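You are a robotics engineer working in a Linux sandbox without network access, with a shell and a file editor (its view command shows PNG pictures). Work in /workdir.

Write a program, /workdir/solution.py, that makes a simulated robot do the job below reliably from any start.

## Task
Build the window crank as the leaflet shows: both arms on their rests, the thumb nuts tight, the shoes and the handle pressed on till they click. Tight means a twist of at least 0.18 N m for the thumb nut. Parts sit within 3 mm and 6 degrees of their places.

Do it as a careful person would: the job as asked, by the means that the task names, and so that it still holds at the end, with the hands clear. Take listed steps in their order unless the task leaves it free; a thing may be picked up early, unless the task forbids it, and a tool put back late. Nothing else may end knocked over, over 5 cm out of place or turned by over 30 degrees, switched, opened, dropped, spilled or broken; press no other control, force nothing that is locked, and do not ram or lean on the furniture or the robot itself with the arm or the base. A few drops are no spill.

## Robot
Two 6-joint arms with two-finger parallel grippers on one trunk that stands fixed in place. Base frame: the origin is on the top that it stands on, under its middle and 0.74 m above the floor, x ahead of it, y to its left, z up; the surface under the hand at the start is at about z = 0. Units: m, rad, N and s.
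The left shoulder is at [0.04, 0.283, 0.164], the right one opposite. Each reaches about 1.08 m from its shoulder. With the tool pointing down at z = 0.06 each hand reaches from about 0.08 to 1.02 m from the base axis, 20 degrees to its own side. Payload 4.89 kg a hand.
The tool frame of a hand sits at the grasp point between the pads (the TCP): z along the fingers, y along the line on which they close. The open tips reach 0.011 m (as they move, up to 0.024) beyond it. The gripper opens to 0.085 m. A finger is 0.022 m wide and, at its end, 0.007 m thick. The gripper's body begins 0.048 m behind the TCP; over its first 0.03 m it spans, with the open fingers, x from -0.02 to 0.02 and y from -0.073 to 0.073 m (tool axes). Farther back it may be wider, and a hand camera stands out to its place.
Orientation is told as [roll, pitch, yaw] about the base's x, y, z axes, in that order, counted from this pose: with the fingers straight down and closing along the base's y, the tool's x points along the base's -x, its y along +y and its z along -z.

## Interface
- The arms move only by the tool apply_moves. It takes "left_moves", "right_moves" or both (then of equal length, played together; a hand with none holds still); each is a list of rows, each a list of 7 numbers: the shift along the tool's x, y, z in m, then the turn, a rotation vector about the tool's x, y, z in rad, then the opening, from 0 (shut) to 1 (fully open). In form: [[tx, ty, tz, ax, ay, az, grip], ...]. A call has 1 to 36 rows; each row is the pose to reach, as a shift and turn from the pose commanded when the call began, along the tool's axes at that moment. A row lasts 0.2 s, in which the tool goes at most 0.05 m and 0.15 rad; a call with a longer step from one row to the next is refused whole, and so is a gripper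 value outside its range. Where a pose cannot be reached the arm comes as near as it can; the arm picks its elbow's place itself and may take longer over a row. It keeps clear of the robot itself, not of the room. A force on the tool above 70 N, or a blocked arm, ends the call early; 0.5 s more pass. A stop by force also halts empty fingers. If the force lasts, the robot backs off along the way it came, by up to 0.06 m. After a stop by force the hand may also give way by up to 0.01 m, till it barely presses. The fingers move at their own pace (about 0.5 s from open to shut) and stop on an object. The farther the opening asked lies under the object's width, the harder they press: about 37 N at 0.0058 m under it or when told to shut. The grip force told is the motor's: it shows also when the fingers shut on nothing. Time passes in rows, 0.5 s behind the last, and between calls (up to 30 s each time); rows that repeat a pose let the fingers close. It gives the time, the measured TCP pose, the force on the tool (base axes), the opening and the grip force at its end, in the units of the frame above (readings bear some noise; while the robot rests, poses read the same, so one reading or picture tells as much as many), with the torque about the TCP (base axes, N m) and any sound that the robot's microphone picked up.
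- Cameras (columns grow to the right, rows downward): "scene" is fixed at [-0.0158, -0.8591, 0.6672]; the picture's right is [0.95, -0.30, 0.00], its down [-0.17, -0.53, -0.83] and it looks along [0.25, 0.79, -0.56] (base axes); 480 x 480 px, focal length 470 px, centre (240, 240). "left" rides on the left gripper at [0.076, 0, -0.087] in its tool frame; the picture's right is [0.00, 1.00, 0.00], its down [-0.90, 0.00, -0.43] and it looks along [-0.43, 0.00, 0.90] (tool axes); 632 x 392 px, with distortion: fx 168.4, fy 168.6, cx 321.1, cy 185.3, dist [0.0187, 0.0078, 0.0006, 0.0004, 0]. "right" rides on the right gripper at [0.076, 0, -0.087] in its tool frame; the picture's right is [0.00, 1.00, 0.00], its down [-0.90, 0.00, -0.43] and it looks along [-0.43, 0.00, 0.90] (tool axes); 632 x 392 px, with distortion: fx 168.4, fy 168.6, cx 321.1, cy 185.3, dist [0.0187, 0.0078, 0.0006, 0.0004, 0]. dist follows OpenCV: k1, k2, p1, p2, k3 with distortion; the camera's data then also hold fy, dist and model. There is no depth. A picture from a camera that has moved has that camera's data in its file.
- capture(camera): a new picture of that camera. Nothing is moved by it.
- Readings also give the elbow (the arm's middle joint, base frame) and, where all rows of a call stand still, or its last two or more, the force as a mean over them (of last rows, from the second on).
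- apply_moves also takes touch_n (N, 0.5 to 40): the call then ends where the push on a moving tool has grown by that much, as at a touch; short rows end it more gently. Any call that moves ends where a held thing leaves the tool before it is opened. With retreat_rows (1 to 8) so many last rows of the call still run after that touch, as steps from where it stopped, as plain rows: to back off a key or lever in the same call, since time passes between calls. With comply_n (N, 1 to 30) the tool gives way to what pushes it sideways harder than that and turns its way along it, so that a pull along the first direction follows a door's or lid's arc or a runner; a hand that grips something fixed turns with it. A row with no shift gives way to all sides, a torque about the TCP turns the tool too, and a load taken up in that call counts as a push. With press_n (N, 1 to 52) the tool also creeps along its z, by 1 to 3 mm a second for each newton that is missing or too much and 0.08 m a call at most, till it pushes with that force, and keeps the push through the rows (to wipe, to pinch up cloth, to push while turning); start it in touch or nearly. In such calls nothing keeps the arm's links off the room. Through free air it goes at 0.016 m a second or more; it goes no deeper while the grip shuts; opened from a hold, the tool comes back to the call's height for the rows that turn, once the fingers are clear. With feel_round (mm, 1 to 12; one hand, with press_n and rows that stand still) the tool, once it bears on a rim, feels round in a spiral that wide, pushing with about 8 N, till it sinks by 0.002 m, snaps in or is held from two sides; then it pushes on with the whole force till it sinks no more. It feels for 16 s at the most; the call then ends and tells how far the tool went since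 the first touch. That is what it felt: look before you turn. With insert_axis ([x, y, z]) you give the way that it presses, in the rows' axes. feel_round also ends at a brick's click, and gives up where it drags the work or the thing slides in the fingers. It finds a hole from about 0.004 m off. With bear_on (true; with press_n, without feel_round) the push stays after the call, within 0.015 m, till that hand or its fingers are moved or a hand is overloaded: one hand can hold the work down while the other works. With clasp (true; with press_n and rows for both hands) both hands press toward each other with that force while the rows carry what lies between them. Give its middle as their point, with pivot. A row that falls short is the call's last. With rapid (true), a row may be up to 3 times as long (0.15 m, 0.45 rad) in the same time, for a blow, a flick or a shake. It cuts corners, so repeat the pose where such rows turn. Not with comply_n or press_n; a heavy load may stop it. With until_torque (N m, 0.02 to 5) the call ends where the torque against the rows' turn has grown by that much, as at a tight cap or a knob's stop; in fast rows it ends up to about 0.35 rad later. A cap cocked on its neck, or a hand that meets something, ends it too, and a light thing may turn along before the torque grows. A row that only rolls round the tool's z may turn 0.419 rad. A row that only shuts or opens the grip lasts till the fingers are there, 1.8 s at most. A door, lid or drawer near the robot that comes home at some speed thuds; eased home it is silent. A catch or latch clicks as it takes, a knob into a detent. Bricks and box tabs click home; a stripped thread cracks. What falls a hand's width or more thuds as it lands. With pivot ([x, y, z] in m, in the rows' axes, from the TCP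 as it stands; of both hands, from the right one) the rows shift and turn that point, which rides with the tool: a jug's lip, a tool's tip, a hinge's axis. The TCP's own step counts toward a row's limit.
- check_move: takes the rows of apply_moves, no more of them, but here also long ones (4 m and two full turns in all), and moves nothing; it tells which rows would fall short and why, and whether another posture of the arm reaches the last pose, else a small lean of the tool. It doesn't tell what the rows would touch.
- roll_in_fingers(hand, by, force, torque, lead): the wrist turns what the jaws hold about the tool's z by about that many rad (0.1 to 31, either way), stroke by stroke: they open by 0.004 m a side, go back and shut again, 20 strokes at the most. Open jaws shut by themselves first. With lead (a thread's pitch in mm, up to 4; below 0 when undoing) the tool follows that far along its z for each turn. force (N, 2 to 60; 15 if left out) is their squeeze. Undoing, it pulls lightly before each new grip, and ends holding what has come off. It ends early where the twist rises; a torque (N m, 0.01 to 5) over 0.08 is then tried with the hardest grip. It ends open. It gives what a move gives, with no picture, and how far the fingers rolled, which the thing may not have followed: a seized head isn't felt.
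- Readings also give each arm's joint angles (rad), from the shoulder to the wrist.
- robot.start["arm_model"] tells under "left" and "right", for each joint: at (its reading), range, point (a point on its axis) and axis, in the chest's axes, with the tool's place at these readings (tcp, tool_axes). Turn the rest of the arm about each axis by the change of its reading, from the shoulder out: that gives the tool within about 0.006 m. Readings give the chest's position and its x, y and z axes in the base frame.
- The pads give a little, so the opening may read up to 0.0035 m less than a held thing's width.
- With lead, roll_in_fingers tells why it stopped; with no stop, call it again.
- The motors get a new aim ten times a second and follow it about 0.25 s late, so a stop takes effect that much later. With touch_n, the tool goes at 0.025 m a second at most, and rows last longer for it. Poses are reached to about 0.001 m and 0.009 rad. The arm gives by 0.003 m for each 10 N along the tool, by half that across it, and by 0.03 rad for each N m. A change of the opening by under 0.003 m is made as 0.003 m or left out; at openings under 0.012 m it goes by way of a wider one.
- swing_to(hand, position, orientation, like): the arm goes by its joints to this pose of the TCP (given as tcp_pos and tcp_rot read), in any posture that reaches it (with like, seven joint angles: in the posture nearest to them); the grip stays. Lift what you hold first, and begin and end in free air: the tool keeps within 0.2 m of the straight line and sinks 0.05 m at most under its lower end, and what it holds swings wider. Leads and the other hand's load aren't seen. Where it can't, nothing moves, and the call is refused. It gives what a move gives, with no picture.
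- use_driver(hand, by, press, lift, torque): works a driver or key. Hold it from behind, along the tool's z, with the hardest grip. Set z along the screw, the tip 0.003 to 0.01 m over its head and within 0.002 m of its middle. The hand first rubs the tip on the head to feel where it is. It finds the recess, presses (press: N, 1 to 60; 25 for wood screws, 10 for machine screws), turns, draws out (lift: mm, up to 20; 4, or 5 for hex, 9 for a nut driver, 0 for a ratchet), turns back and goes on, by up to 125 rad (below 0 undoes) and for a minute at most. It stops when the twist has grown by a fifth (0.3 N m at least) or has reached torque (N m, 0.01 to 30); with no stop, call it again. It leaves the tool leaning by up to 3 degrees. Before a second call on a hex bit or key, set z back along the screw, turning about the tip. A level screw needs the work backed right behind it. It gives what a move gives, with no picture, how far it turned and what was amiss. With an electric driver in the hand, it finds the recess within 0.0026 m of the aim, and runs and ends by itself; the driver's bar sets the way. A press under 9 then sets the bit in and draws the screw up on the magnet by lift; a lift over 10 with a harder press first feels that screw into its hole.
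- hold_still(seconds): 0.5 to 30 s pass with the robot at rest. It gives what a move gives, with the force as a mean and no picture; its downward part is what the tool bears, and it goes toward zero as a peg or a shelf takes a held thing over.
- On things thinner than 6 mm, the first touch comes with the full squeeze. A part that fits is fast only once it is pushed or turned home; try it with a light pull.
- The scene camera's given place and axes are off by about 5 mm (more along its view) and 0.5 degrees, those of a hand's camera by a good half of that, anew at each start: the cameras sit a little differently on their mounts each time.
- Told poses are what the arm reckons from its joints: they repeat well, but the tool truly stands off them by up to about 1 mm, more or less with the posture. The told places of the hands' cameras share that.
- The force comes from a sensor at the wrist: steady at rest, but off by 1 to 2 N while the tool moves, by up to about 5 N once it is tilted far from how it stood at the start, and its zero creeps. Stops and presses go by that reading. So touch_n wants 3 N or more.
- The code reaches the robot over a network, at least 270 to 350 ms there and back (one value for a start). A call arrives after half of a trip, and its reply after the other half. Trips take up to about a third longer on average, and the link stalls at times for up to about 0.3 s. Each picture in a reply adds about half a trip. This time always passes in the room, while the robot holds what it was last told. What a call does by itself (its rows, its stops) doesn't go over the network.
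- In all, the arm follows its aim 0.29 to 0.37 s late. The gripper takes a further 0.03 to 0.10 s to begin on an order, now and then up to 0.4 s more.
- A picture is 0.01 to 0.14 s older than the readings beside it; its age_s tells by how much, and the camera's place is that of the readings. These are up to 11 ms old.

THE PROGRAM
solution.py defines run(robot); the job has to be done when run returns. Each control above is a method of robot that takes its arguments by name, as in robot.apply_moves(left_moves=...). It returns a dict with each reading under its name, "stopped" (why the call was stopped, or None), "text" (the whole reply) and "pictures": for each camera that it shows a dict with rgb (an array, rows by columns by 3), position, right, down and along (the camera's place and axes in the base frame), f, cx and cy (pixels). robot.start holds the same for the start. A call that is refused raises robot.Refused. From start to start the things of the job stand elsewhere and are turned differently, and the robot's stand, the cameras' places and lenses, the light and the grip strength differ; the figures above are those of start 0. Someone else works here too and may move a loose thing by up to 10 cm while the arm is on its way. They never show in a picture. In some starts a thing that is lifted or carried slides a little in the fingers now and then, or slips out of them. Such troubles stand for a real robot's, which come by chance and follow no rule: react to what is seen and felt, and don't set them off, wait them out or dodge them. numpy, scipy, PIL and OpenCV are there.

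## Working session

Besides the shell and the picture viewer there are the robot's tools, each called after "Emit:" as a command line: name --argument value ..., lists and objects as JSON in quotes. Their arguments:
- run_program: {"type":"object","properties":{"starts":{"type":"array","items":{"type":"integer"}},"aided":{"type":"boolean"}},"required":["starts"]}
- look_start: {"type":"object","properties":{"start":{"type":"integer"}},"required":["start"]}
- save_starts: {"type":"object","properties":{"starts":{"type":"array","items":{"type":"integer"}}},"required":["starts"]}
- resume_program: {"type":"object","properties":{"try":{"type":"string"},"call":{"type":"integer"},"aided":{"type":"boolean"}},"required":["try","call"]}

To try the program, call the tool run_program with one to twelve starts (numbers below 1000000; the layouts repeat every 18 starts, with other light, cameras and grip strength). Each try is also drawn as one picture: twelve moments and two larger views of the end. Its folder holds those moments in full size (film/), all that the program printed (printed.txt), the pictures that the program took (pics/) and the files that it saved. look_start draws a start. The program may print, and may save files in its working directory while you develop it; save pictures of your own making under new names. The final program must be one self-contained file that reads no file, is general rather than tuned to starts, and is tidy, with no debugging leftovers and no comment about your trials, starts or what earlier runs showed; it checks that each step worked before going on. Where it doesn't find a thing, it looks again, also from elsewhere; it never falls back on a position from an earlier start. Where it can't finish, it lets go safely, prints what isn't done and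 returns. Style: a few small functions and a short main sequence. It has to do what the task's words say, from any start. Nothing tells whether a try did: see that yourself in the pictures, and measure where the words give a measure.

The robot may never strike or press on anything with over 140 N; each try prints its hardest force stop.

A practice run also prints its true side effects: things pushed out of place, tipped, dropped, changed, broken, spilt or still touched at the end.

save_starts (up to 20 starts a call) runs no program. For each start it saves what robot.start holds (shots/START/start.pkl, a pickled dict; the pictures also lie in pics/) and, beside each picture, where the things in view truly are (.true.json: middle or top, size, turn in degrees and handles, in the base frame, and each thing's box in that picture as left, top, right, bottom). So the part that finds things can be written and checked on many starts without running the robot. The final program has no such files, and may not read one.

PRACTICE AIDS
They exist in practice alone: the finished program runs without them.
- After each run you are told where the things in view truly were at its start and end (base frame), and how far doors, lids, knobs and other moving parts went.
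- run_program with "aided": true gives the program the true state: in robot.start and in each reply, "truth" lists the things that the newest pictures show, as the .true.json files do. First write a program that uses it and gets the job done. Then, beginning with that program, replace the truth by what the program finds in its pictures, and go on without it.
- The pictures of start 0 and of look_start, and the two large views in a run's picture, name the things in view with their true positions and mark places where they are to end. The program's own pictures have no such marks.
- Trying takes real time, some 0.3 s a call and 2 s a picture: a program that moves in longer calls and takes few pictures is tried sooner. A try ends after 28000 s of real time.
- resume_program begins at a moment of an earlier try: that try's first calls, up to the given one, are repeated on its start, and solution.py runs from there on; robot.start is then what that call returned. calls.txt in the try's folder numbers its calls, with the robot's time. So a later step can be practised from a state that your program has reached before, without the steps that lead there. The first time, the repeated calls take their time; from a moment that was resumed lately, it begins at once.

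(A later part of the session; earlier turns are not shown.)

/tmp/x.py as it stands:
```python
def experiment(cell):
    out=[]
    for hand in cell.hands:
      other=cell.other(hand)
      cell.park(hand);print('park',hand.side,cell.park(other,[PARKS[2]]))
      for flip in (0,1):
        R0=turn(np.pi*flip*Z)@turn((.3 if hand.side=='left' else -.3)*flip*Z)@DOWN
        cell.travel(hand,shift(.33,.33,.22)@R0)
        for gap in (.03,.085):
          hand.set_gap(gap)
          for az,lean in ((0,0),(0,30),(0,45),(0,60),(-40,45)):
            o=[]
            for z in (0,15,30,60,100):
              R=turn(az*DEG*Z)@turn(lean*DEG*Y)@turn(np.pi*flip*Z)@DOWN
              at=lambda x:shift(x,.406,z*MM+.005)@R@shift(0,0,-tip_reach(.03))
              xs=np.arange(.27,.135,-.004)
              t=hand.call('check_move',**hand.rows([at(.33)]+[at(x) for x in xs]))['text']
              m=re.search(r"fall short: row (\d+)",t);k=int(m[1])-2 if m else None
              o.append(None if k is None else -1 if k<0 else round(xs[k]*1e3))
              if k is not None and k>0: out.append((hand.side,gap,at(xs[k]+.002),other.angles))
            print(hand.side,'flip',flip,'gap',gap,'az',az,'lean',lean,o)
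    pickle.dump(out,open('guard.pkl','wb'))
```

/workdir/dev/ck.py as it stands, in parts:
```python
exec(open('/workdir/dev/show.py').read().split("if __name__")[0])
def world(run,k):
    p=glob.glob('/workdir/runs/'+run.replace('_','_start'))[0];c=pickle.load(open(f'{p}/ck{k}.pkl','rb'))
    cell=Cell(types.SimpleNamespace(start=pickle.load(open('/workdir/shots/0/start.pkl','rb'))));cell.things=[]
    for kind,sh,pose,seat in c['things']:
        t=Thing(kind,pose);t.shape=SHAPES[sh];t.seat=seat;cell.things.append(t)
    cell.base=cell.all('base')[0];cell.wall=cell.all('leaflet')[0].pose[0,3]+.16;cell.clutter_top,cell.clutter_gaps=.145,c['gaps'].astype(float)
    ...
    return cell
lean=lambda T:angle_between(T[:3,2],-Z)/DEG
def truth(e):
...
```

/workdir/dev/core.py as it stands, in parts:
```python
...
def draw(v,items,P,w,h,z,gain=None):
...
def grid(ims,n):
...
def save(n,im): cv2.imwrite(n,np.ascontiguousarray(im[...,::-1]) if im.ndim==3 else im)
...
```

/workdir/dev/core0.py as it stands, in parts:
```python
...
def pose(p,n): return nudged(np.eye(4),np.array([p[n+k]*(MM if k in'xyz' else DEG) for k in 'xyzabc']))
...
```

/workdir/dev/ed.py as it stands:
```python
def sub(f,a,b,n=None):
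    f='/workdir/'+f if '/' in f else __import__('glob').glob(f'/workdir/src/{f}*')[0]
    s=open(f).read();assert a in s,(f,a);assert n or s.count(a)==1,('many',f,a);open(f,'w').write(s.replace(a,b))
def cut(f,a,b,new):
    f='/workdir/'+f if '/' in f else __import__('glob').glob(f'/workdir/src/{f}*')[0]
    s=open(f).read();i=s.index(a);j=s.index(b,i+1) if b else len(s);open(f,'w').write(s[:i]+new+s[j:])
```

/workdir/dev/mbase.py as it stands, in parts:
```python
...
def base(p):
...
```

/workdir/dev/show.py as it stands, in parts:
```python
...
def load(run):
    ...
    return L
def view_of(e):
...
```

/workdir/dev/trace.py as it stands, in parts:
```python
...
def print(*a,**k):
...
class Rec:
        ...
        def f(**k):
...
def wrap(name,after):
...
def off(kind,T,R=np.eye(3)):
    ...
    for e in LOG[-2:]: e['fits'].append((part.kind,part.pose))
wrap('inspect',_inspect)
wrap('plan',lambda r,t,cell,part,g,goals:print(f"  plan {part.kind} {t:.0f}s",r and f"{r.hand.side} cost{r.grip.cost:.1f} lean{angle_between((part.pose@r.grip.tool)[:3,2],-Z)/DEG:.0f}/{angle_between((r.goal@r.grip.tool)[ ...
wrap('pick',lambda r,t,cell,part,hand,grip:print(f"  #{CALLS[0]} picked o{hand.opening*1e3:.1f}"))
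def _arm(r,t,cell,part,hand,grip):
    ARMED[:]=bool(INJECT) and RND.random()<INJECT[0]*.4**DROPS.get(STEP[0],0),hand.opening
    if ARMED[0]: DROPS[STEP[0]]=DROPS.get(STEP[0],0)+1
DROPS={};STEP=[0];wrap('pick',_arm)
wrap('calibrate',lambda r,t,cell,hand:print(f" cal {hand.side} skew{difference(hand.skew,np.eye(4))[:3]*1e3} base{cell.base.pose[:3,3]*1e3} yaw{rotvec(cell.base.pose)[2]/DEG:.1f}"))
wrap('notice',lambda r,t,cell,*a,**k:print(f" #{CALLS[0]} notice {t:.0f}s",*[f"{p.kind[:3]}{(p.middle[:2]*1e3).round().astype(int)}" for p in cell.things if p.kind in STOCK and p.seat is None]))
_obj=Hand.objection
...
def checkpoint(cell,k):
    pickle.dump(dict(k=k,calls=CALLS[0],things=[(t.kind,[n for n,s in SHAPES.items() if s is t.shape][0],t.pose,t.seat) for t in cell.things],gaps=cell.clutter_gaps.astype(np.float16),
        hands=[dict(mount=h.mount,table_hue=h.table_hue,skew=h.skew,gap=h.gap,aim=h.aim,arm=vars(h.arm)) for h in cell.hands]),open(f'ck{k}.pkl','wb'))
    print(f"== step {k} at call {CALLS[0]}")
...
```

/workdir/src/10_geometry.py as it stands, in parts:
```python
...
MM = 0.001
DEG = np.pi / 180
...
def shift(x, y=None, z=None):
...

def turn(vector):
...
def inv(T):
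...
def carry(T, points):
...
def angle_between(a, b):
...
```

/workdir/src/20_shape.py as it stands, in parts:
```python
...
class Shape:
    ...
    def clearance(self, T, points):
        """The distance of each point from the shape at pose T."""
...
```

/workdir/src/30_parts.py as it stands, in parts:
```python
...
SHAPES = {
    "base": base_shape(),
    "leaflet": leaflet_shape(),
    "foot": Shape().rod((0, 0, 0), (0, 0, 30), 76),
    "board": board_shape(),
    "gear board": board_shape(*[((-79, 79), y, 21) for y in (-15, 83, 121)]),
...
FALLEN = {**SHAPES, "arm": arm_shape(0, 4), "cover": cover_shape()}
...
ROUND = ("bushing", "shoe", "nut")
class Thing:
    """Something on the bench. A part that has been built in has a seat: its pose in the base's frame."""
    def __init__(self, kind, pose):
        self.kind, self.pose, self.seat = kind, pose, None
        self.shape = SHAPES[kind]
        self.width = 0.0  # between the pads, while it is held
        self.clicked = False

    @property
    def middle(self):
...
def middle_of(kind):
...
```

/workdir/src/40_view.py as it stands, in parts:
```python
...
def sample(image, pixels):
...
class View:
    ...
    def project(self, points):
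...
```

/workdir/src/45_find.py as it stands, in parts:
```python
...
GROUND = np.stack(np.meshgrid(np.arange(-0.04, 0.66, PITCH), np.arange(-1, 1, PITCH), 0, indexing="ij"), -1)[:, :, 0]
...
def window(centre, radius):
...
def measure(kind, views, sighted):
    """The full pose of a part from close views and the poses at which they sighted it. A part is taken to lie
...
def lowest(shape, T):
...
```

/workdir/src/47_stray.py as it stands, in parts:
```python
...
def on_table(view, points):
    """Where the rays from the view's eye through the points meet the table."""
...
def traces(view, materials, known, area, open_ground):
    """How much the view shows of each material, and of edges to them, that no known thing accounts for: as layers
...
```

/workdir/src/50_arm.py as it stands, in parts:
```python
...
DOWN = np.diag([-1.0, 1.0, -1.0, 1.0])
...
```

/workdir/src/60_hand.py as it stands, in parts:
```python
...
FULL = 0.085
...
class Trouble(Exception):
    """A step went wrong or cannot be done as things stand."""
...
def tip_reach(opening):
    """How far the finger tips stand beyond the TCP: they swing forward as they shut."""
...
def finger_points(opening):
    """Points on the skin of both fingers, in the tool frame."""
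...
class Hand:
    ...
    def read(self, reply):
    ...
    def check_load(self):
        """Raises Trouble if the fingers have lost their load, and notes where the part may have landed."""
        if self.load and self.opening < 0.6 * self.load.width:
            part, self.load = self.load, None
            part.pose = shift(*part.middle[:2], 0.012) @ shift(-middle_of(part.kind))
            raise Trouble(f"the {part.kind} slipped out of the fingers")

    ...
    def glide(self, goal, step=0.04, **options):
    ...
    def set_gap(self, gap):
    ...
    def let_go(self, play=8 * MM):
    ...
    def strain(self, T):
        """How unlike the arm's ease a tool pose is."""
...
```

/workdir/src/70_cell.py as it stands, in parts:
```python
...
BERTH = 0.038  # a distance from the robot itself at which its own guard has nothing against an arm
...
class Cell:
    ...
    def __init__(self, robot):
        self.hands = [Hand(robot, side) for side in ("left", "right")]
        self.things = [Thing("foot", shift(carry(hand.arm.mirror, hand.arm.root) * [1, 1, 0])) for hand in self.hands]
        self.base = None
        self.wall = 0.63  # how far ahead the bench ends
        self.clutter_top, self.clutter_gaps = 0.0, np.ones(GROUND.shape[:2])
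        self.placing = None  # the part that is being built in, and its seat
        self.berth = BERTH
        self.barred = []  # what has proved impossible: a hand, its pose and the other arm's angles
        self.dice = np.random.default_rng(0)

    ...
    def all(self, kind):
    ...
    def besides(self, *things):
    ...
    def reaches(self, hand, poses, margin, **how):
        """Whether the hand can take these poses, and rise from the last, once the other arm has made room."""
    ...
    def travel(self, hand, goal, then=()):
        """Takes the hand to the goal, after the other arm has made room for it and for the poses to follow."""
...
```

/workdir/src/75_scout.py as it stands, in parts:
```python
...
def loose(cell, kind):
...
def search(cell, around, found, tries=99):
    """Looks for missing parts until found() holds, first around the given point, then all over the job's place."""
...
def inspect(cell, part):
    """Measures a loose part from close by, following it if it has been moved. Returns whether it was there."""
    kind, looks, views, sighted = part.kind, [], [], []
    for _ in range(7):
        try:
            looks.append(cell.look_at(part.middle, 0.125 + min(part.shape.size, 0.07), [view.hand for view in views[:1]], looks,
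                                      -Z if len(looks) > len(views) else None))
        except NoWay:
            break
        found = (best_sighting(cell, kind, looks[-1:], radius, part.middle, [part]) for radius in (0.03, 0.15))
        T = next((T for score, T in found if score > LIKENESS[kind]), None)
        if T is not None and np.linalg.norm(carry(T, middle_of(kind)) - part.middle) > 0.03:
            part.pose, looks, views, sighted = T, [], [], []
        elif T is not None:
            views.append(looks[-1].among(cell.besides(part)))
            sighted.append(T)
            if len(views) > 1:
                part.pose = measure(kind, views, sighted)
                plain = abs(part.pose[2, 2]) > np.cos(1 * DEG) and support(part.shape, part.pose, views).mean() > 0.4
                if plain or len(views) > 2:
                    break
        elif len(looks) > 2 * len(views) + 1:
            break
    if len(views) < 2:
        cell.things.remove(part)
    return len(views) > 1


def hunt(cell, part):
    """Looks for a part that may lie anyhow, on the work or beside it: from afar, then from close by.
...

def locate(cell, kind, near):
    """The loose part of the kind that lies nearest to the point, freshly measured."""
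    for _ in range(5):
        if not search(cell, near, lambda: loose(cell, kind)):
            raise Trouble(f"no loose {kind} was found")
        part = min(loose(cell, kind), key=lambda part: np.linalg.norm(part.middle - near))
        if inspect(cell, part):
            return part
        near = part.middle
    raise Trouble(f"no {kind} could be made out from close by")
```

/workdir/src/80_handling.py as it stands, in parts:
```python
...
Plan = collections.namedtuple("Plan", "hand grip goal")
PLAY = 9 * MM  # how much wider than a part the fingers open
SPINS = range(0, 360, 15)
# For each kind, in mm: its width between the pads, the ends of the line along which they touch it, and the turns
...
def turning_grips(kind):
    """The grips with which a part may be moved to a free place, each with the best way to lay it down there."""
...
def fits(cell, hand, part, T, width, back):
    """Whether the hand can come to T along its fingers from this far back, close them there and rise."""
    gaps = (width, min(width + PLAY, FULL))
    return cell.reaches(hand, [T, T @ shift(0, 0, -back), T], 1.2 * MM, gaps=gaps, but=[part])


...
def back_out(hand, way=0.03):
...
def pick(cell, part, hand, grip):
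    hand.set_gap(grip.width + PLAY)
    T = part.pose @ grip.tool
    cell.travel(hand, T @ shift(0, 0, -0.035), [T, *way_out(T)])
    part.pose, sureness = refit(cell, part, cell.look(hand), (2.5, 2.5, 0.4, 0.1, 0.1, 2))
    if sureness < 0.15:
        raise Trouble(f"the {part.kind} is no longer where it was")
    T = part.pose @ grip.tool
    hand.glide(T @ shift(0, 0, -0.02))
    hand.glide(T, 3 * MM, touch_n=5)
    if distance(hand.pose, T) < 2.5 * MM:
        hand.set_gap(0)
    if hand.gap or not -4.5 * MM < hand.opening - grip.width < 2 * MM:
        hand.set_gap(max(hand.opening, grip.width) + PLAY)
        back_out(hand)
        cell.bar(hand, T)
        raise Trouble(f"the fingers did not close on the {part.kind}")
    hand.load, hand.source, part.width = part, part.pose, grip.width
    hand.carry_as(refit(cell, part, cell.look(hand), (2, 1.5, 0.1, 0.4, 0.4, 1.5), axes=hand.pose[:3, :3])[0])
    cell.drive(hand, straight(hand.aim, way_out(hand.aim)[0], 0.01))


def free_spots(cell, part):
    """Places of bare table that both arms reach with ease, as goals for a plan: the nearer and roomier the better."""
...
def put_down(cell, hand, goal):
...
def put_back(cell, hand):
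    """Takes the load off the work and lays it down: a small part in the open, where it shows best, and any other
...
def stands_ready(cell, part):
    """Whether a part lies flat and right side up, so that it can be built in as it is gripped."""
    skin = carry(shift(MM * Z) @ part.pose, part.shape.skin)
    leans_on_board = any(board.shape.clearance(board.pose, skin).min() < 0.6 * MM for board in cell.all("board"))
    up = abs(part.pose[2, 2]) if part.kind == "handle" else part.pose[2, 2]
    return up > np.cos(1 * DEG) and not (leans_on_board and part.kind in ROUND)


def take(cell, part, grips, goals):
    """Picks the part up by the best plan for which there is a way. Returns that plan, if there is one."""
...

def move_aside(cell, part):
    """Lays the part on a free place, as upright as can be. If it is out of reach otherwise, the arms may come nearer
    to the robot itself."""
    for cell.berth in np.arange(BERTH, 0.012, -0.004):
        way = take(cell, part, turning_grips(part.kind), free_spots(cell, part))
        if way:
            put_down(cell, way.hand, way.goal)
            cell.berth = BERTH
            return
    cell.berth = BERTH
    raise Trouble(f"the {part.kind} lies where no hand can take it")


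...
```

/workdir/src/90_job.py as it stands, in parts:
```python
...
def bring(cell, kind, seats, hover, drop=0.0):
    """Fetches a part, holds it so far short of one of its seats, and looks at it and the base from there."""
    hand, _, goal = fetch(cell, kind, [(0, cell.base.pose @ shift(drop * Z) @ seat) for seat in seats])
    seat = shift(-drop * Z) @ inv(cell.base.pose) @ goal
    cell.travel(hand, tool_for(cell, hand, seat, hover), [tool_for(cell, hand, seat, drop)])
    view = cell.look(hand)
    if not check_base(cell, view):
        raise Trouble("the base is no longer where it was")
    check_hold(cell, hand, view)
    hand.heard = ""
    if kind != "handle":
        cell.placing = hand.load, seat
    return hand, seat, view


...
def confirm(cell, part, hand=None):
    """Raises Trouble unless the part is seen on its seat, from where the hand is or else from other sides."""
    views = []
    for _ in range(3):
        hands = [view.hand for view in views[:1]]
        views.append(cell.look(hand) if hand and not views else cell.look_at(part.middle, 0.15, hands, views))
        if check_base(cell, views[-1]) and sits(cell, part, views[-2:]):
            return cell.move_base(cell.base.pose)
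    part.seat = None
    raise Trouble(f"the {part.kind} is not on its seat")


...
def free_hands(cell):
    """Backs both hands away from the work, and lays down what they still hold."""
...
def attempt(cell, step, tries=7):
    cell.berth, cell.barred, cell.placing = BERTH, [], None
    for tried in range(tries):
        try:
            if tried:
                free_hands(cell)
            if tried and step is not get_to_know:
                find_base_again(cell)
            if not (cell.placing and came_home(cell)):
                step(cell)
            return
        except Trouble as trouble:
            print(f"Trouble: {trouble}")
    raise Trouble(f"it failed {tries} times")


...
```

```bash
cd /workdir; python3 - <<'E'
exec(open('dev/ed.py').read())
sub('30','''        self.clicked = False
''','''        self.clicked = False
        self.fallen = False  # it may lie anyhow, and on the work as well
''')
sub('60','''            part, self.load = self.load, None
''','''            part, self.load = self.load, None
            part.fallen = True
''')
sub('75','''    if len(views) < 2:
        cell.things.remove(part)
''','')
sub('75','''                part.pose = measure(kind, views, sighted)
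''','''                part.pose, part.shape, part.fallen = measure(kind, views, sighted), SHAPES[kind], False
''')
cut('75','def locate(cell, kind, near):',None,'''def lies_plainly(part):
    return lowest(part.shape, part.pose) < 0.03 and (part.kind in ROUND or part.pose[2, 2] > np.cos(12 * DEG))


def locate(cell, kind, near):
    """The loose part of the kind that lies nearest to the point, freshly measured."""
    guessed = False
    for _ in range(5):
        if not loose(cell, kind):
            if guessed:
                break
            guessed = not search(cell, near, lambda: loose(cell, kind))
            if guessed:
                cell.things.append(Thing(kind, cell.base.pose @ shift(cell.dice.uniform(-0.15, 0.15), 0, 0)))
            cell.things[-1].fallen = True
        part = min(loose(cell, kind), key=lambda part: np.linalg.norm(part.middle - near))
        hunted = part.fallen and hunt(cell, part)
        if hunted and not lies_plainly(part) or inspect(cell, part) or hunted:
            return part
        cell.things.remove(part)
        near = part.middle
    raise Trouble(f"no loose {kind} was found")
''')
sub('75','''            cell.things[-1].fallen = True
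''','''            for part in loose(cell, kind):
                part.fallen = True
''')
sub('80','''    return up > np.cos(1 * DEG) and not (leans_on_board and part.kind in ROUND)''','''    return up > np.cos(1 * DEG) and not part.fallen and not (leans_on_board and part.kind in ROUND)''')
sub('80','''def move_aside(cell, part):''','''def drag(cell, part):
    """Draws a part into the open with the shut fingers' tips on top of it, so that one on its edge falls right side up."""
    def merit(way):
        moved = carry(shift(0.02 * way + 2 * MM * Z) @ part.pose, part.shape.skin)
        room = min(thing.shape.clearance(thing.pose, moved).min() for thing in cell.besides(part))
        return min(room, 0.015) / 0.005 - way @ part.pose[:3, 2] + cell.dice.random()

    way = max(map(heading, np.arange(0, 360, 20) * DEG), key=merit)
    poses = [shift(part.middle + 4 * MM * (way + Z)) @ turn(spin * DEG * Z) @ turn(lean * DEG * Y) @ DOWN @ shift(0, 0, -tip_reach(0))
             for spin in SPINS for lean in (0, 15, 30)]
    for hand, T in sorted(itertools.product(cell.hands, poses), key=lambda pair: pair[0].strain(pair[1])):
        if cell.reaches(hand, [shift(far * way) @ T for far in (0, 0.02, 0.04)], MM, gaps=[0.0], but=[part]):
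            hand.set_gap(0)
            cell.travel(hand, shift(0.04 * Z) @ T, [T])
            hand.glide(T, 3 * MM, touch_n=5)
            hand.glide(shift(0.04 * way) @ hand.aim, 5 * MM)
            part.pose, part.fallen = shift(0.02 * way) @ part.pose, True
            return back_out(hand)
    raise Trouble(f"the {part.kind} lies where no hand can take it")


def move_aside(cell, part):''')
sub('80','''    cell.berth = BERTH
    raise Trouble(f"the {part.kind} lies where no hand can take it")


def fetch''','''    cell.berth = BERTH
    drag(cell, part)


def fetch''')
sub('90','''    seat = shift(-drop * Z) @ inv(cell.base.pose) @ goal
''','''    seat = shift(-drop * Z) @ inv(cell.base.pose) @ goal
    if kind != "handle":
        cell.placing = hand.load, seat
''')
sub('90','''    hand.heard = ""
    if kind != "handle":
        cell.placing = hand.load, seat
''','''    hand.heard = ""
''')
sub('90','''    part.seat = None
    raise Trouble(f"the {part.kind} is not on its seat")''','''    part.seat, part.fallen = None, True
    raise Trouble(f"the {part.kind} is not on its seat")''')
sub('dev/trace.py','''wrap('inspect',_inspect)
''','''wrap('inspect',_inspect)
def _hunt(r,t,cell,part):
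    print(f" #{CALLS[0]} HUNT {part.kind} {r} b{carry(inv(cell.base.pose),part.middle)*1e3} {t:.0f}s{off(part.kind,part.pose)}")
    LOG[-1]['fits'].append((part.kind,part.pose))
wrap('hunt',_hunt)
def _sp(r,t,kind,views,known,centre,radius,og,dice): LOG[-1].setdefault('stray',[]).append(dict(kind=kind,n=len(views),known=[(k.kind,[n for n,s in [*SHAPES.items(),*FALLEN.items()] if s is k.shape][0],k.pose) for k in known],centre=centre,radius=radius,r=r))
wrap('stray_pose',_sp)
wrap('drag',lambda r,t,cell,part:print(f"  #{CALLS[0]} dragged"))
''')
sub('dev/trace.py','''[n for n,s in SHAPES.items() if s is t.shape][0]''','''[n for n,s in [*SHAPES.items(),*FALLEN.items()] if s is t.shape][0]''')
E
cat > dev/xdrop.py <<'E'
def experiment(cell):
    rnd=np.random.default_rng(int(time.time()))
    for kind in KINDS:
        def once(cell,last=False):
            B=cell.base.pose
            goals=[(0,B@shift(rnd.uniform(-.15,.15),rnd.uniform(-.045,.045),rnd.uniform(.125,.15))@turn(rnd.uniform(0,6.3)*Z)@shift(-middle_of(kind))) for _ in range(8)]
            hand,_,goal=fetch(cell,kind,goals);part=hand.load
            if last: return put_back(cell,hand)
            cell.travel(hand,goal@inv(hand.hold));hand.let_go(.02)
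            part.fallen=True;part.pose=shift(*part.middle[:2],.012)@shift(-middle_of(kind));print('DROP',kind,carry(inv(B),part.middle)*1e3)
        try:
            for k in range(REPS): attempt(cell,once,3)
            attempt(cell,functools.partial(once,last=True),3)
        except Trouble as t: print('Trouble: gave up',kind);free_hands(cell)
E
(cat dev/xdrop.py; echo 'KINDS=["worm","bushing"];REPS=5') > /tmp/x.py; grep "== step" runs/037_start118/trace.txt runs/037_start124/trace.txt | sed 's/.*start//; s/.trace.txt:== step//' | tr '\n' ';'; ./mk /workdir/runs/037_start118/ck1.pkl 1 /tmp/x.py
```

```text
118 1 at call 69;118 2 at call 134;118 3 at call 184;118 4 at call 237;118 5 at call 267;118 6 at call 303;118 7 at call 335;118 8 at call 514;118 9 at call 615;118 10 at call 627;118 11 at call 639;118 12 at call 695;118 13 at call 758;118 14 at call 792;118 15 at call 895;118 16 at call 979;124 1 at call 62;124 2 at call 93;124 3 at call 124;124 4 at call 184;124 5 at call 217;124 6 at call 281;124 7 at call 334;124 8 at call 371;124 9 at call 406;124 10 at call 418;124 11 at call 430;124 12 at call 467;124 13 at call 514;124 14 at call 594;124 15 at call 613;124 16 at call 644;        except Trouble as t: print('Trouble: gave up',kind);free_hands(cell)
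KINDS=["worm","bushing"];REPS=5
```

Emit:
resume_program --try "037_start118" --call 69 --aided true

```text
start 118: the program ran to its end; ended at 1315 s after 468 calls; force stops 0; side effects: none; picture: runs/038_start118/film.png
truly, at the start (base frame, m): crank operator base middle [0.371, -0.082, 0.056], turned -91.0 degrees; bushing middle [0.19, 0.123, 0.011], turned -180.0 degrees; gear arm middle [0.371, 0.266, 0.028], turned -180.0 degrees; bushing middle [0.167, 0.312, 0.011], turned -112.0 degrees; gear arm middle [0.371, 0.176, 0.028], turned -180.0 degrees; worm shaft middle [0.405, -0.335, 0.025], turned -90.0 degrees; gear cover middle [0.305, -0.385, 0.018], turned -90.0 degrees; slide shoe middle [0.271, 0.329, 0.007], turned 134.0 degrees; thumb nut middle [0.237, -0.491, 0.009], turned 44.0 degrees; slide shoe middle [0.259, 0.229, 0.016], turned -151.0 degrees; thumb nut middle [0.376, -0.491, 0.009], turned -116.0 degrees; crank handle middle [0.219, -0.386, 0.019], turned -20.0 degrees; leaflet middle [0.594, -0.088, 0.133], turned -91.0 degrees; gear parts board middle [0.328, 0.22, 0.011], turned -90.0 degrees; worm parts board middle [0.33, -0.385, 0.013], turned -90.0 degrees; faucet body middle [0.4, 0.59, 0.071], turned -90.0 degrees
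truly, at the end (base frame, m): crank operator base middle [0.371, -0.082, 0.056], turned -91.0 degrees; bushing middle [0.25, -0.144, 0.006], turned 27.0 degrees; gear arm middle [0.371, 0.266, 0.028], turned -180.0 degrees; gear arm middle [0.371, 0.176, 0.028], turned -180.0 degrees; worm shaft middle [0.371, -0.086, 0.074], turned -157.0 degrees; gear cover middle [0.305, -0.385, 0.018], turned -90.0 degrees; slide shoe middle [0.271, 0.329, 0.007], turned 134.0 degrees; thumb nut middle [0.237, -0.491, 0.009], turned 44.0 degrees; slide shoe middle [0.259, 0.229, 0.016], turned -151.0 degrees; thumb nut middle [0.376, -0.491, 0.009], turned -116.0 degrees; crank handle middle [0.219, -0.385, 0.019], turned -21.0 degrees; worm parts board middle [0.33, -0.385, 0.013], turned -90.0 degrees; leaflet middle [0.594, -0.088, 0.133], turned -91.0 degrees; gear parts board middle [0.328, 0.22, 0.011], turned -90.0 degrees
Trouble: the worm lies where no hand can take it
Trouble: the worm lies where no hand can take it
Trouble: the worm lies where no hand can take it
Trouble: gave up worm
cpu 325 calls 537
```

```bash
cd /workdir; grep -v "refit\|notice\|picked\|apply\|objection" runs/038_start118/trace.txt | sed -E 's/ +/ /g' | cut -c1-130 | uniq | head -n 80
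```

```text
== step 1 at call 69
 #79 inspect worm True [ 420.3 -334.9 24.7] tilt0 8s ERR[ 0.1 0.1 -0.3] t90/0
 plan worm 0s left cost-0.0 lean0/0 goal[356.5 66.4 140.1] tilt0
DROP worm [-140.2 -5.6 12. ]
 hunt worm 1.23
 hunt worm 1.59
 #112 HUNT worm True b[ 25.9 -195.6 7.4] 23s ERR[ 1.3 -0.9 -0.4] t90/0
 #121 inspect worm True [166.4 -94.1 6.9] tilt0 8s ERR[ 0.3 -2.5 -1.1] t90/0
 plan worm 0s left cost0.1 lean0/0 goal[357.3 -72.2 141.6] tilt0
DROP worm [ 1.1 -6. 11.7]
 hunt worm 1.31
 hunt worm 1.25
 #152 HUNT worm True b[ 3.7 -1. 72.4] 22s ERR[ 0.4 -0.7 -1.4] t90/1
 plan worm 1s None
Trouble: the worm lies where no hand can take it
 hunt worm 1.28
 hunt worm 1.26
 #173 HUNT worm True b[ 3.1 -0.7 72.1] 24s ERR[ 0.8 -0.3 -1.7] t90/2
 plan worm 1s None
 plan worm 2s None
 plan worm 1s None
 plan worm 2s None
Trouble: the worm lies where no hand can take it
 hunt worm 1.28
 hunt worm 1.23
 #194 HUNT worm True b[ 3. -0.9 70.3] 22s ERR[ 0.4 -0.5 -3.7] t90/3
 plan worm 1s None
Trouble: the worm lies where no hand can take it
Trouble: gave up worm
 #203 inspect bushing True [190.9 122.5 11.7] tilt37 5s ERR[ 0.9 -0.5 0.7] t40/37
 plan bushing 0s left cost1.0 lean22/15 goal[220. 66.4 9.7] tilt0
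 #224 inspect bushing True [220.3 66.4 5.8] tilt0 2s ERR[ 1.3 -0.6 -0.2] t0/0
 plan bushing 0s right cost0.6 lean0/0 goal[ 411.4 -123.6 126.4] tilt0
DROP bushing [38.8 39.5 11.9]
 hunt bushing 1.85
 hunt bushing 1.33
 #257 HUNT bushing True b[40.5 62. 11.6] 19s ERR[3.5 1.6 5.7] t180/86
 #266 inspect bushing True [ 430.4 -127.2 6.3] tilt0 3s ERR[ 0.4 -0.2 0.3] t180/0
 plan bushing 1s right cost1.4 lean15/15 goal[ 369.2 -161.9 147.9] tilt0
DROP bushing [78.5 -1.3 11.7]
 hunt bushing 2.13
 hunt bushing 1.89
 #297 HUNT bushing True b[78.8 -1.6 71.5] 18s ERR[-0.9 -0.2 -0.3] t180/178
 plan bushing 1s right cost0.6 lean2/0 goal[ 250. -143.6 6.5] tilt0
 hunt bushing 2.01
 hunt bushing 1.81
 #330 HUNT bushing True b[ 62.4 -120.6 5.3] 20s
 #336 inspect bushing True [ 250.3 -143.6 6.2] tilt0 2s
 plan bushing 0s right cost0.4 lean0/0 goal[ 378.2 -155.5 137.6] tilt0
DROP bushing [72. 7.2 11.8]
 hunt bushing 2.07
 hunt bushing 1.85
 #367 HUNT bushing True b[72.6 7. 71.2] 19s ERR[-0.1 -0.2 -0.5] t180/3
 plan bushing 1s right cost0.6 lean3/0 goal[ 250. -143.6 6.5] tilt0
 hunt bushing 2.02
 hunt bushing 1.84
 #400 HUNT bushing True b[ 62.8 -121.7 5.5] 20s ERR[ 0.4 0.1 -0.2] t180/179
 #406 inspect bushing True [ 249.1 -143.7 6.2] tilt180 3s ERR[0.1 0.3 0.2] t180/180
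 plan bushing 0s right cost0.4 lean0/0 goal[ 414. -106.8 133.3] tilt0
DROP bushing [22.1 43. 11.9]
 hunt bushing 1.96
 hunt bushing 1.80
 #438 HUNT bushing True b[28.4 77.6 5.5] 19s ERR[-0.6 -0.6 -0.4] t0/1
 #444 inspect bushing True [ 449.5 -113.4 6. ] tilt0 3s ERR[-0.5 -0.4 -0. ] t0/0
 plan bushing 0s right cost1.3 lean15/15 goal[ 367.3 -159.2 127.6] tilt0
DROP bushing [75. -3.7 11.8]
 hunt bushing 2.08
 hunt bushing 1.79
 #475 HUNT bushing True b[75.7 -4.5 71.3] 20s ERR[-0.7 -0.1 -0.4] t0/0
 plan bushing 1s left cost0.5 lean0/0 goal[ 250. -143.6 7. ] tilt0
 hunt bushing 1.99
 hunt bushing 1.83
 #512 HUNT bushing True b[ 62.1 -120.7 5.6] 19s ERR[ 1.4 -1.2 -0.1] t0/1
 #518 inspect bushing True [ 250.2 -143.2 6. ] tilt180 3s ERR[ 1.2 -1.2 -0. ] t0/180
 plan bushing 0s right cost0.6 lean0/0 goal[ 397.8 -182.6 140.6] tilt0
 #532 HOLD bushing x0 d[-0. 0.2 0.2] r[ 0. 0.7 -0. ] ev32>37 ERR[0. 0.2 0.2] t0/1 0s
cpu 325 calls 537
```

```bash
cd /workdir; cat > /tmp/p.py <<'E'
exec(open('/workdir/dev/ck.py').read())
cell=world('037_118',1);L=load('038_118');e=L[173];part=cell.all('worm')[0];part.pose=e['fits'][-1][1]
print(carry(inv(cell.base.pose),carry(part.pose,[[0,-.066,0],[0,.035,0]]))*1e3)
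for PLAY in (9*MM,5*MM,3*MM):
    res=[]
    for g in turning_grips('worm'):
        T=part.pose@g.tool
        res.append((min(cell.base.shape.clearance(cell.base.pose,carry(T,finger_points(w))).min() for w in (g.width,g.width+PLAY))*1e3,g.cost,g.width*1e3,lean(T),g.tool[1,3]*1e3))
    print(PLAY,np.array(sorted(res)[-4:]))
ims=[draw(view_of(L[c]),[(part.shape,part.pose)],part.middle,160,120,3) for c in sorted(L) if 160<c<=173][-3:]
save('/tmp/a.png',grid(ims,3))
E
./py /tmp/p.py
```

```text
pictures 122 entries 121
[[ 49.8  19.7  70.2]
 [-42.8 -20.6  73.8]]
0.009000000000000001 [[  0.    6.   15.6  47.  -35.7]
 [  0.    6.   15.6  47.  -34.3]
 [  0.    6.    9.4  58.  -35.5]
 [  0.    6.    9.4  62.  -66.5]]
0.005 [[  1.3   1.1  15.6  13.  -10.9]
 [  1.3   2.6  15.6  13.  -10.9]
 [  1.4   2.   15.6  17.  -14.6]
 [  1.4   2.   15.6  17.  -14.6]]
0.003 [[  2.    1.2  15.6  17.  -14.1]
 [  2.    1.2  15.6  17.  -14.1]
 [  2.1   1.6  15.6  13.  -10.4]
 [  2.1   3.1  15.6  13.  -10.4]]
```

View /tmp/a.png

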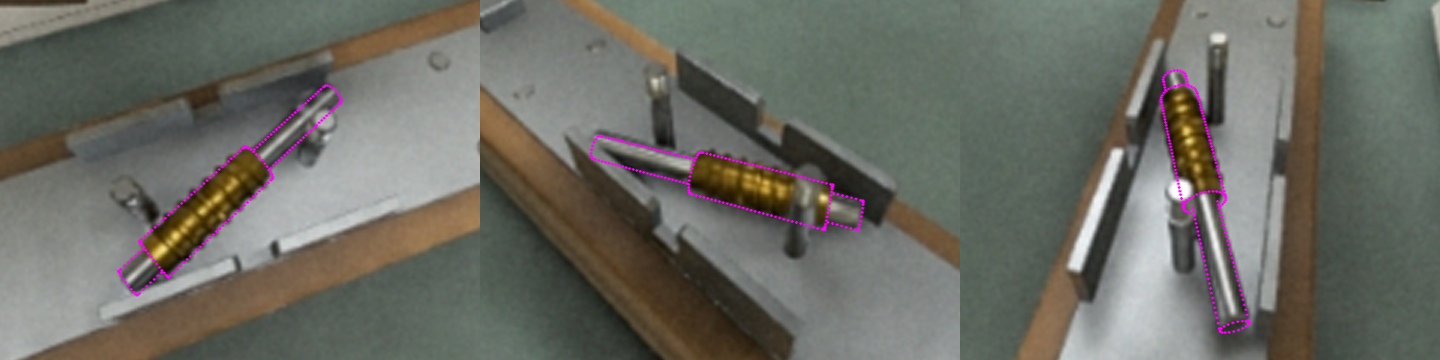

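```bash
cd /workdir; python3 - <<'E'
exec(open('dev/ed.py').read())
sub('80','''PLAY = 9 * MM  # how much wider than a part the fingers open
''','')
sub('70','''SKIES = ''','''PLAY = 9 * MM  # how much wider than a part the fingers open
SKIES = ''')
sub('70','self.berth = BERTH','self.berth, self.play = BERTH, PLAY')
sub('80','gaps = (width, min(width + PLAY, FULL))','gaps = (width, min(width + cell.play, FULL))')
sub('80','''    hand.set_gap(grip.width + PLAY)
''','''    hand.set_gap(grip.width + cell.play)
''')
sub('80','max(hand.opening, grip.width) + PLAY)','max(hand.opening, grip.width) + cell.play)')
cut('80','def move_aside','def fetch','''def move_aside(cell, part):
    """Lays the part on a free place, as upright as can be. If it is out of reach otherwise, the fingers open less wide
    and the arms come nearer to the robot itself."""
    try:
        for cell.berth, cell.play in itertools.product(np.arange(BERTH, 0.012, -0.004), (PLAY, 4 * MM)):
            way = take(cell, part, turning_grips(part.kind), free_spots(cell, part))
            if way:
                return put_down(cell, way.hand, way.goal)
    finally:
        cell.berth, cell.play = BERTH, PLAY
    drag(cell, part)


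''')
sub('90','''    cell.berth, cell.barred, cell.placing = BERTH, [], None''','''    cell.barred, cell.placing = [], None''')
E
(cat dev/xdrop.py; echo 'KINDS=["arm","cover"];REPS=6') > /tmp/x.py; ./mk /workdir/runs/037_start124/ck5.pkl 5 /tmp/x.py; cat > tx <<'E'
#!/bin/bash
grep -v "refit\|notice\|picked\|objection\|^ *File\|^ *[~^]" /workdir/runs/${1/_/_start}/trace.txt | grep -v "touch_n" | sed -E 's/ +/ /g; s/head pan, tilt: \[[^]]*\]( \|)?//' | cut -c1-130 | uniq | sed -z -E 's/\n hunt [a-z]+ ([0-9.]+)/ h\1/g' | tail -n +${2:-1} | head -n ${3:-70}
E
chmod +x tx
```

```text
        except Trouble as t: print('Trouble: gave up',kind);free_hands(cell)
KINDS=["arm","cover"];REPS=6
```

Emit:
resume_program --try "037_start124" --call 217 --aided true

```text
start 124: the program ran to its end; ended at 4907 s after 1598 calls; force stops 0; side effects: none; picture: runs/039_start124/film.png
truly, at the start (base frame, m): crank operator base middle [0.364, -0.02, 0.056], turned -93.0 degrees; bushing middle [0.204, 0.164, 0.006], turned -114.0 degrees; gear arm middle [0.373, 0.32, 0.028], turned 180.0 degrees; gear arm middle [0.373, 0.23, 0.028], turned 180.0 degrees; worm shaft middle [0.386, -0.274, 0.025], turned -87.0 degrees; gear cover middle [0.199, -0.438, 0.013], turned 8.0 degrees; slide shoe middle [0.223, 0.218, 0.016], turned -150.0 degrees; thumb nut middle [0.41, -0.308, 0.018], turned -79.0 degrees; slide shoe middle [0.176, 0.236, 0.007], turned 146.0 degrees; thumb nut middle [0.276, -0.293, 0.018], turned -122.0 degrees; crank handle middle [0.203, -0.335, 0.019], turned -17.0 degrees; leaflet middle [0.594, -0.015, 0.133], turned -90.0 degrees; worm parts board middle [0.314, -0.329, 0.013], turned -87.0 degrees; faucet body middle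 [0.4, 0.64, 0.071], turned -90.0 degrees
truly, at the end (base frame, m): crank operator base middle [0.364, -0.02, 0.056], turned -93.0 degrees; gear arm middle [0.383, 0.029, 0.089], turned 78.0 degrees; bushing middle [0.362, -0.051, 0.072], turned -32.0 degrees; gear arm middle [0.367, 0.068, 0.085], turned 87.0 degrees; worm shaft middle [0.349, -0.019, 0.08], turned -94.0 degrees; gear cover middle [0.454, -0.053, 0.009], turned -93.0 degrees; slide shoe middle [0.223, 0.218, 0.016], turned -150.0 degrees; thumb nut middle [0.41, -0.308, 0.018], turned -79.0 degrees; slide shoe middle [0.176, 0.236, 0.007], turned 146.0 degrees; thumb nut middle [0.276, -0.293, 0.018], turned -122.0 degrees; crank handle middle [0.203, -0.335, 0.019], turned -17.0 degrees; leaflet middle [0.602, -0.016, 0.133], turned -90.0 degrees; gear parts board middle [0.33, 0.275, 0.011], turned -90.0 degrees; worm parts board middle [0.314, -0.329, 0.013], turned -87.0 degrees
Trouble: no loose arm was found
Trouble: the arm is no longer where it was
Trouble: no loose arm was found
Trouble: no loose arm was found
Trouble: the arm lies where no hand can take it
Trouble: gave up arm
Trouble: the cover could not be stood up
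Trouble: the cover could not be stood up
Trouble: the cover could not be stood up
Trouble: gave up cover
cpu 1535 calls 1815
```

```bash
cd /workdir; ./tx 039_124
```

```text
== step 5 at call 217
 #224 inspect arm True [429.8 319.7 19.8] tilt0 3s ERR[ 1.3 0.2 -1.2] t0/0
 plan arm 0s right cost0.1 lean0/0 goal[ 310. -104.2 141.4] tilt0
DROP arm [67.8 3.6 11.8] h1.43 h1.37
 #258 HUNT arm True b[75.1 5.8 63.4] 33s ERR[-0.9 0.2 -9.5] t0/180
 plan arm 1s right cost19.7 lean30/75 goal[186.2 -73. 21.8] tilt75 h1.93 h1.91
 #293 HUNT arm True b[ 125.3 -133.3 1.7] 31s ERR[ 0.5 1.3 -0. ] t176/176
 plan arm 0s left cost20.1 lean34/75 goal[200.6 58.8 129. ] tilt75
 #312 apply l {} p[319.2 29.9 352.8] f[ 0.6 -0.5 -0.9] o24.7 heard: thud h0.68
 #321 HUNT arm False b[ -50.7 -176. 78.7] 14s ERR[-178.9 -27.6 -6.2] t0/75
 #327 inspect arm False [200.6 58.4 130.7] tilt75 2s ERR[-178.9 -27.6 -6.2] t0/75 h0.71 h0.90
 #425 HUNT arm False b[-75.3 71.8 56.1] 27s ERR[ -5.2 -16. 7.1] t35/116
 #431 inspect arm False [406.5 62.7 100.5] tilt116 1s ERR[ -5.2 -16. 7.1] t35/116
Trouble: no loose arm was found h0.79 h0.93
 #527 HUNT arm True b[-91. 74. 49.1] 28s ERR[-1.3 0.1 0.1] t35/34
 plan arm 0s left cost0.6 lean19/0 goal[162.3 89.2 34.9] tilt15 h2.02 h1.83
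 #560 HUNT arm True b[ -54. -179.8 6.1] 30s ERR[-0.7 1.7 -0.6] t0/2
 #566 inspect arm True [159.8 92.9 -0.2] tilt0 3s ERR[-0.5 1.8 -0.2] t0/0
 plan arm 0s left cost0.4 lean0/0 goal[351.7 -49.2 120.8] tilt0
DROP arm [60. 36.5 11.9] h1.28 h1.29
 #597 HUNT arm True b[81.8 72.4 41.1] 31s ERR[-1.1 -0.3 0.2] t149/149
 plan arm 0s right cost11.5 lean31/75 goal[212.1 -87.1 94.5] tilt45
Trouble: the arm is no longer where it was h1.19
 #627 HUNT arm True b[81.5 73.5 41.6] 28s ERR[-0.2 -0.6 0.7] t149/149
 plan arm 0s right cost11.6 lean31/75 goal[212.1 -87.7 94.5] tilt45
 #643 apply r {} p[229.9 -35.1 221.4] f[ 0.4 0.7 -0.1] o25.5 heard: thud h1.63 h1.79
 #660 HUNT arm True b[ 133.5 -169.8 6.9] 24s ERR[ 0.1 -1.9 -0.1] t0/0
 #666 inspect arm True [ 181.5 -198.8 0.3] tilt0 3s ERR[ 0.2 -1.6 0.3] t0/0
 plan arm 0s right cost0.4 lean0/0 goal[344.7 -38.9 123.5] tilt0
DROP arm [-27.9 10.5 12. ] h0.87 h0.72
 #697 HUNT arm False b[-36.6 18. 85.8] 25s ERR[ 4.6 -5.8 -9.2] t44/150
 #703 inspect arm False [359.4 -30.3 105.2] tilt150 1s ERR[ 4.6 -5.8 -9.2] t44/150 h0.79 h0.74
 #799 HUNT arm False b[-113. 35.1 58. ] 24s ERR[ 35.7 23.6 -27. ] t0/66
 #805 inspect arm False [415.6 129.5 18.3] tilt66 1s ERR[ 35.7 23.6 -27. ] t0/66
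Trouble: no loose arm was found h0.87 h0.71
 #901 HUNT arm False b[-40.6 13.9 92.5] 28s ERR[ 0.9 -1.2 -2.7] t44/32
 #907 inspect arm False [360.9 -31.1 101.1] tilt32 2s ERR[ 0.9 -1.2 -2.7] t44/32
Trouble: no loose arm was found h0.75 h0.94
 #1007 HUNT arm True b[ 75.2 -30.5 22.3] 34s ERR[ -49.6 -114.6 -72.9] t44/36
 plan arm 0s None
Trouble: the arm lies where no hand can take it
Trouble: gave up arm
 #1018 inspect cover True [ 199.6 -435.5 4.3] tilt19 7s ERR[ 0.6 -0.3 -0.2] t19/19
 plan cover 0s right cost1.7 lean32/15 goal[ 340. -526.9 11. ] tilt15
 #1039 inspect cover True [ 340. -521. -0.6] tilt0 3s ERR[ 0. 0. -0.6] t0/0
 plan cover 0s right cost-0.0 lean0/0 goal[376. -17. 137.5] tilt0
DROP cover [-2.6 11.4 12.2] h0.92 h1.21
 #1072 HUNT cover True b[ 14. 102.6 16.1] 28s ERR[ 3.6 -0.6 -8.1] t164/15
 plan cover 0s left cost0.1 lean15/0 goal[190. -49.2 0.5] tilt0 h1.93 h1.83
 #1109 HUNT cover True b[ 37.9 -172.9 10.3] 25s ERR[-0.7 0.2 0.9] t180/180
 plan cover 0s left cost15.7 lean60/60 goal[193.9 -42.4 57.2] tilt60 h1.95 h1.93
 #1144 HUNT cover True b[ 46.1 -159.8 8.5] 28s ERR[-0.1 0.3 -0.9] t0/0
 #1150 inspect cover True [201.7 -57. -0.3] tilt0 3s ERR[-0.3 -0. -0.3] t0/0
 plan cover 0s left cost-0.0 lean0/0 goal[400.9 114.6 124.8] tilt0
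DROP cover [-135.9 29. 12.2] h1.63 h1.60
 #1183 HUNT cover True b[-163.3 79.2 36.6] 24s ERR[-0.3 -0.3 -1.6] t36/35
 plan cover 0s left cost0.3 lean23/15 goal[220. 70.8 0.5] tilt0 h1.99 h1.94
 #1217 HUNT cover True b[ -82.1 -148.7 8.3] 26s ERR[-0.2 0.7 -1.1] t0/0
 #1223 inspect cover True [219.9 70.7 -0.9] tilt0 3s ERR[-0.1 0.7 -0.9] t0/0
 plan cover 0s left cost0.1 lean0/0 goal[ 386.9 -170.2 135.9] tilt0
DROP cover [150. 30.6 12.2] h1.74 h1.87
 #1256 HUNT cover True b[114.6 81.6 7.9] 24s ERR[-0.7 0. -1.3] t0/0
 #1262 inspect cover True [ 439.3 -138.1 -1. ] tilt0 3s ERR[-0.7 -0.1 -1. ] t0/0
 plan cover 0s None
 plan cover 1s None
 #1270 dragged h2.03 h1.96
 #1289 HUNT cover True b[115.8 82.8 8.8] 29s ERR[ 0.4 -0.2 -0.4] t0/0
 #1295 inspect cover True [ 440.6 -139.1 -0.3] tilt0 3s ERR[ 0.6 -0.1 -0.3] t0/0
 plan cover 0s None
 plan cover 1s None
```

```bash
cd /workdir; ./tx 039_124 71 30 | cut -c1-110 | grep -v None | head -n 14; ./py dev/show.py 039_124 258:240 425:240 697:240 901:240 1072:240 1262:400
```

```text
 #1301 dragged h2.04 h1.96
 #1320 HUNT cover True b[117.3 84. 8.9] 28s ERR[ 0.5 0.2 -0.3] t0/0
 #1326 inspect cover True [ 441.6 -140.9 -0.4] tilt0 4s ERR[ 0.6 0.1 -0.4] t0/0
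 #1332 dragged h2.03 h1.97
 #1351 HUNT cover True b[119. 85.3 8.8] 26s ERR[ 0.8 -0.5 -0.4] t0/0
 #1357 inspect cover True [ 442.9 -142.5 -0.4] tilt0 4s ERR[ 0.9 -0.5 -0.4] t0/0
 #1363 dragged h2.14 h2.04
 #1382 HUNT cover True b[120.1 86.1 8.7] 26s ERR[ 0.5 0.3 -0.4] t0/0
 #1391 inspect cover True [ 443.8 -143.8 -0.4] tilt0 4s ERR[ 0.8 0.2 -0.4] t0/0
 #1397 dragged h2.05 h1.97
 #1416 HUNT cover True b[118.6 87.1 8.7] 26s ERR[ 0.6 -0.3 -0.5] t0/0
 #1422 inspect cover True [ 444.9 -142.3 -0.3] tilt0 4s ERR[ 0.9 -0.3 -0.3] t0/0
 #1428 dragged
Trouble: the cover could not be stood up h2.15 h2.02
pictures 418 entries 417
```

View /tmp/a.png

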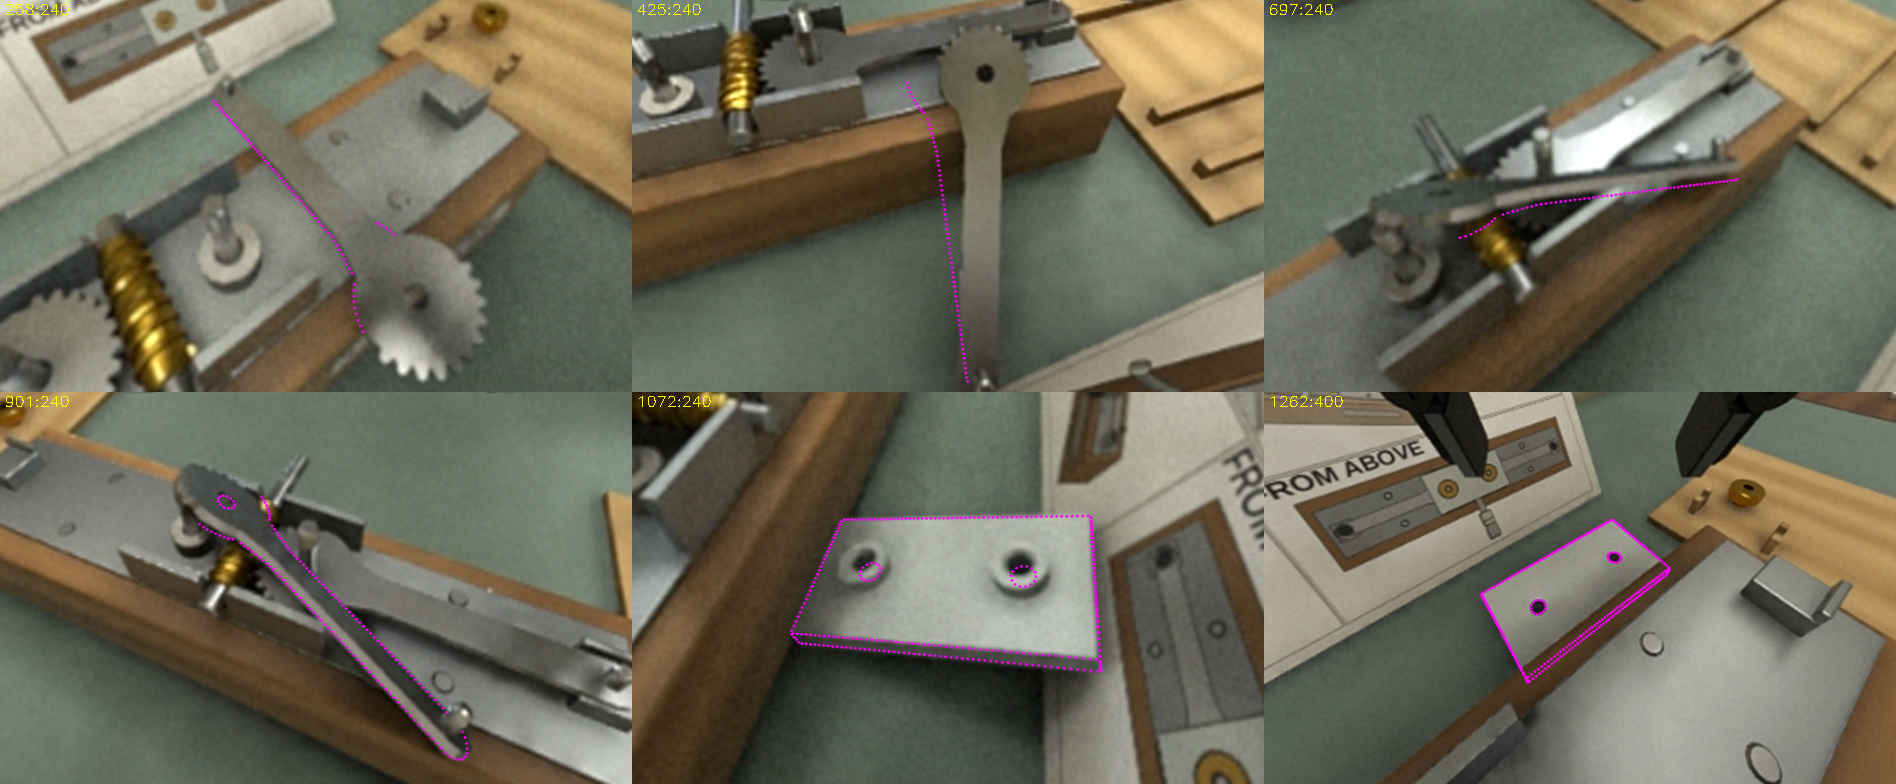

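```bash
cd /workdir; cat > dev/thunt.py <<'E'
exec(open('/workdir/dev/ck.py').read())
def cases(run,ck):
    L=load(run);cs=sorted(L);og=world(*ck).clutter_gaps>.01
    for i,c in enumerate(cs):
        for s in L[c].get('stray',[]):
            es=[L[k] for k in cs[i-s['n']+1:i+1]];known=[]
            for kind,sh,pose in s['known']:
                t=Thing(kind,pose);t.shape=SHAPES[sh];known.append(t)
            tr=[t for e in es for t in truth(e) if s['kind'] in t['name'] and 'board' not in t['name'] and all(np.linalg.norm(t['centre']-k.middle)>.012 for k in known if k.kind==s['kind'])]
            t=min(tr,key=lambda t:np.linalg.norm(t['centre']-s['centre'])) if tr else None
            if t and np.abs(t['centre']-s['centre'])[:2].max()>s['radius']+.03: t=None
            yield dict(s,call=c,es=es,known=known,t=t,og=og,run=run)
def verdict(s,T):
    t,kind=s['t'],s['kind']
    if not t: return None,'absent'
    sk=SHAPES[kind].skin;e=np.linalg.norm(carry(T,(sk.min(0)+sk.max(0))/2)-t['centre'])*1e3;tilt=angle_between(T[:3,2],Z)/DEG
    d=abs(tilt-t['tilt']);d=min(d,abs(180-tilt-t['tilt'])) if kind=='bushing' else 0 if kind in('worm','handle') else d
    return e<4 and d<9,f"e{e:.0f} t{t['tilt']}/{tilt:.0f}"
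E
cat > /tmp/h.py <<'E'
exec(open('/workdir/dev/thunt.py').read())
ims=[]
for s in cases('039_124',('037_124',5)):
    if s['call'] in (425,901):
        for e in s['es'][3:]:
            v=view_of(e);P=np.array(s['t']['centre']);area=window(on_table(v,P),.15);m=traces(v,['grey'],s['known'],area,s['og'])
            im=sample(v.picture['rgb'],v.project(GROUND[area]));f=lambda a:cv2.resize(a,(300,300))
            ims.append(np.vstack([f(im),f(np.dstack([np.clip(m[...,0]*200+100,0,255)]*3).astype(np.uint8)),f(np.dstack([np.clip(m[...,1]*255,0,255)]*3).astype(np.uint8))]))
save('/tmp/a.png',np.hstack(ims))
E
./py /tmp/h.py
```

```text
pictures 418 entries 417
```

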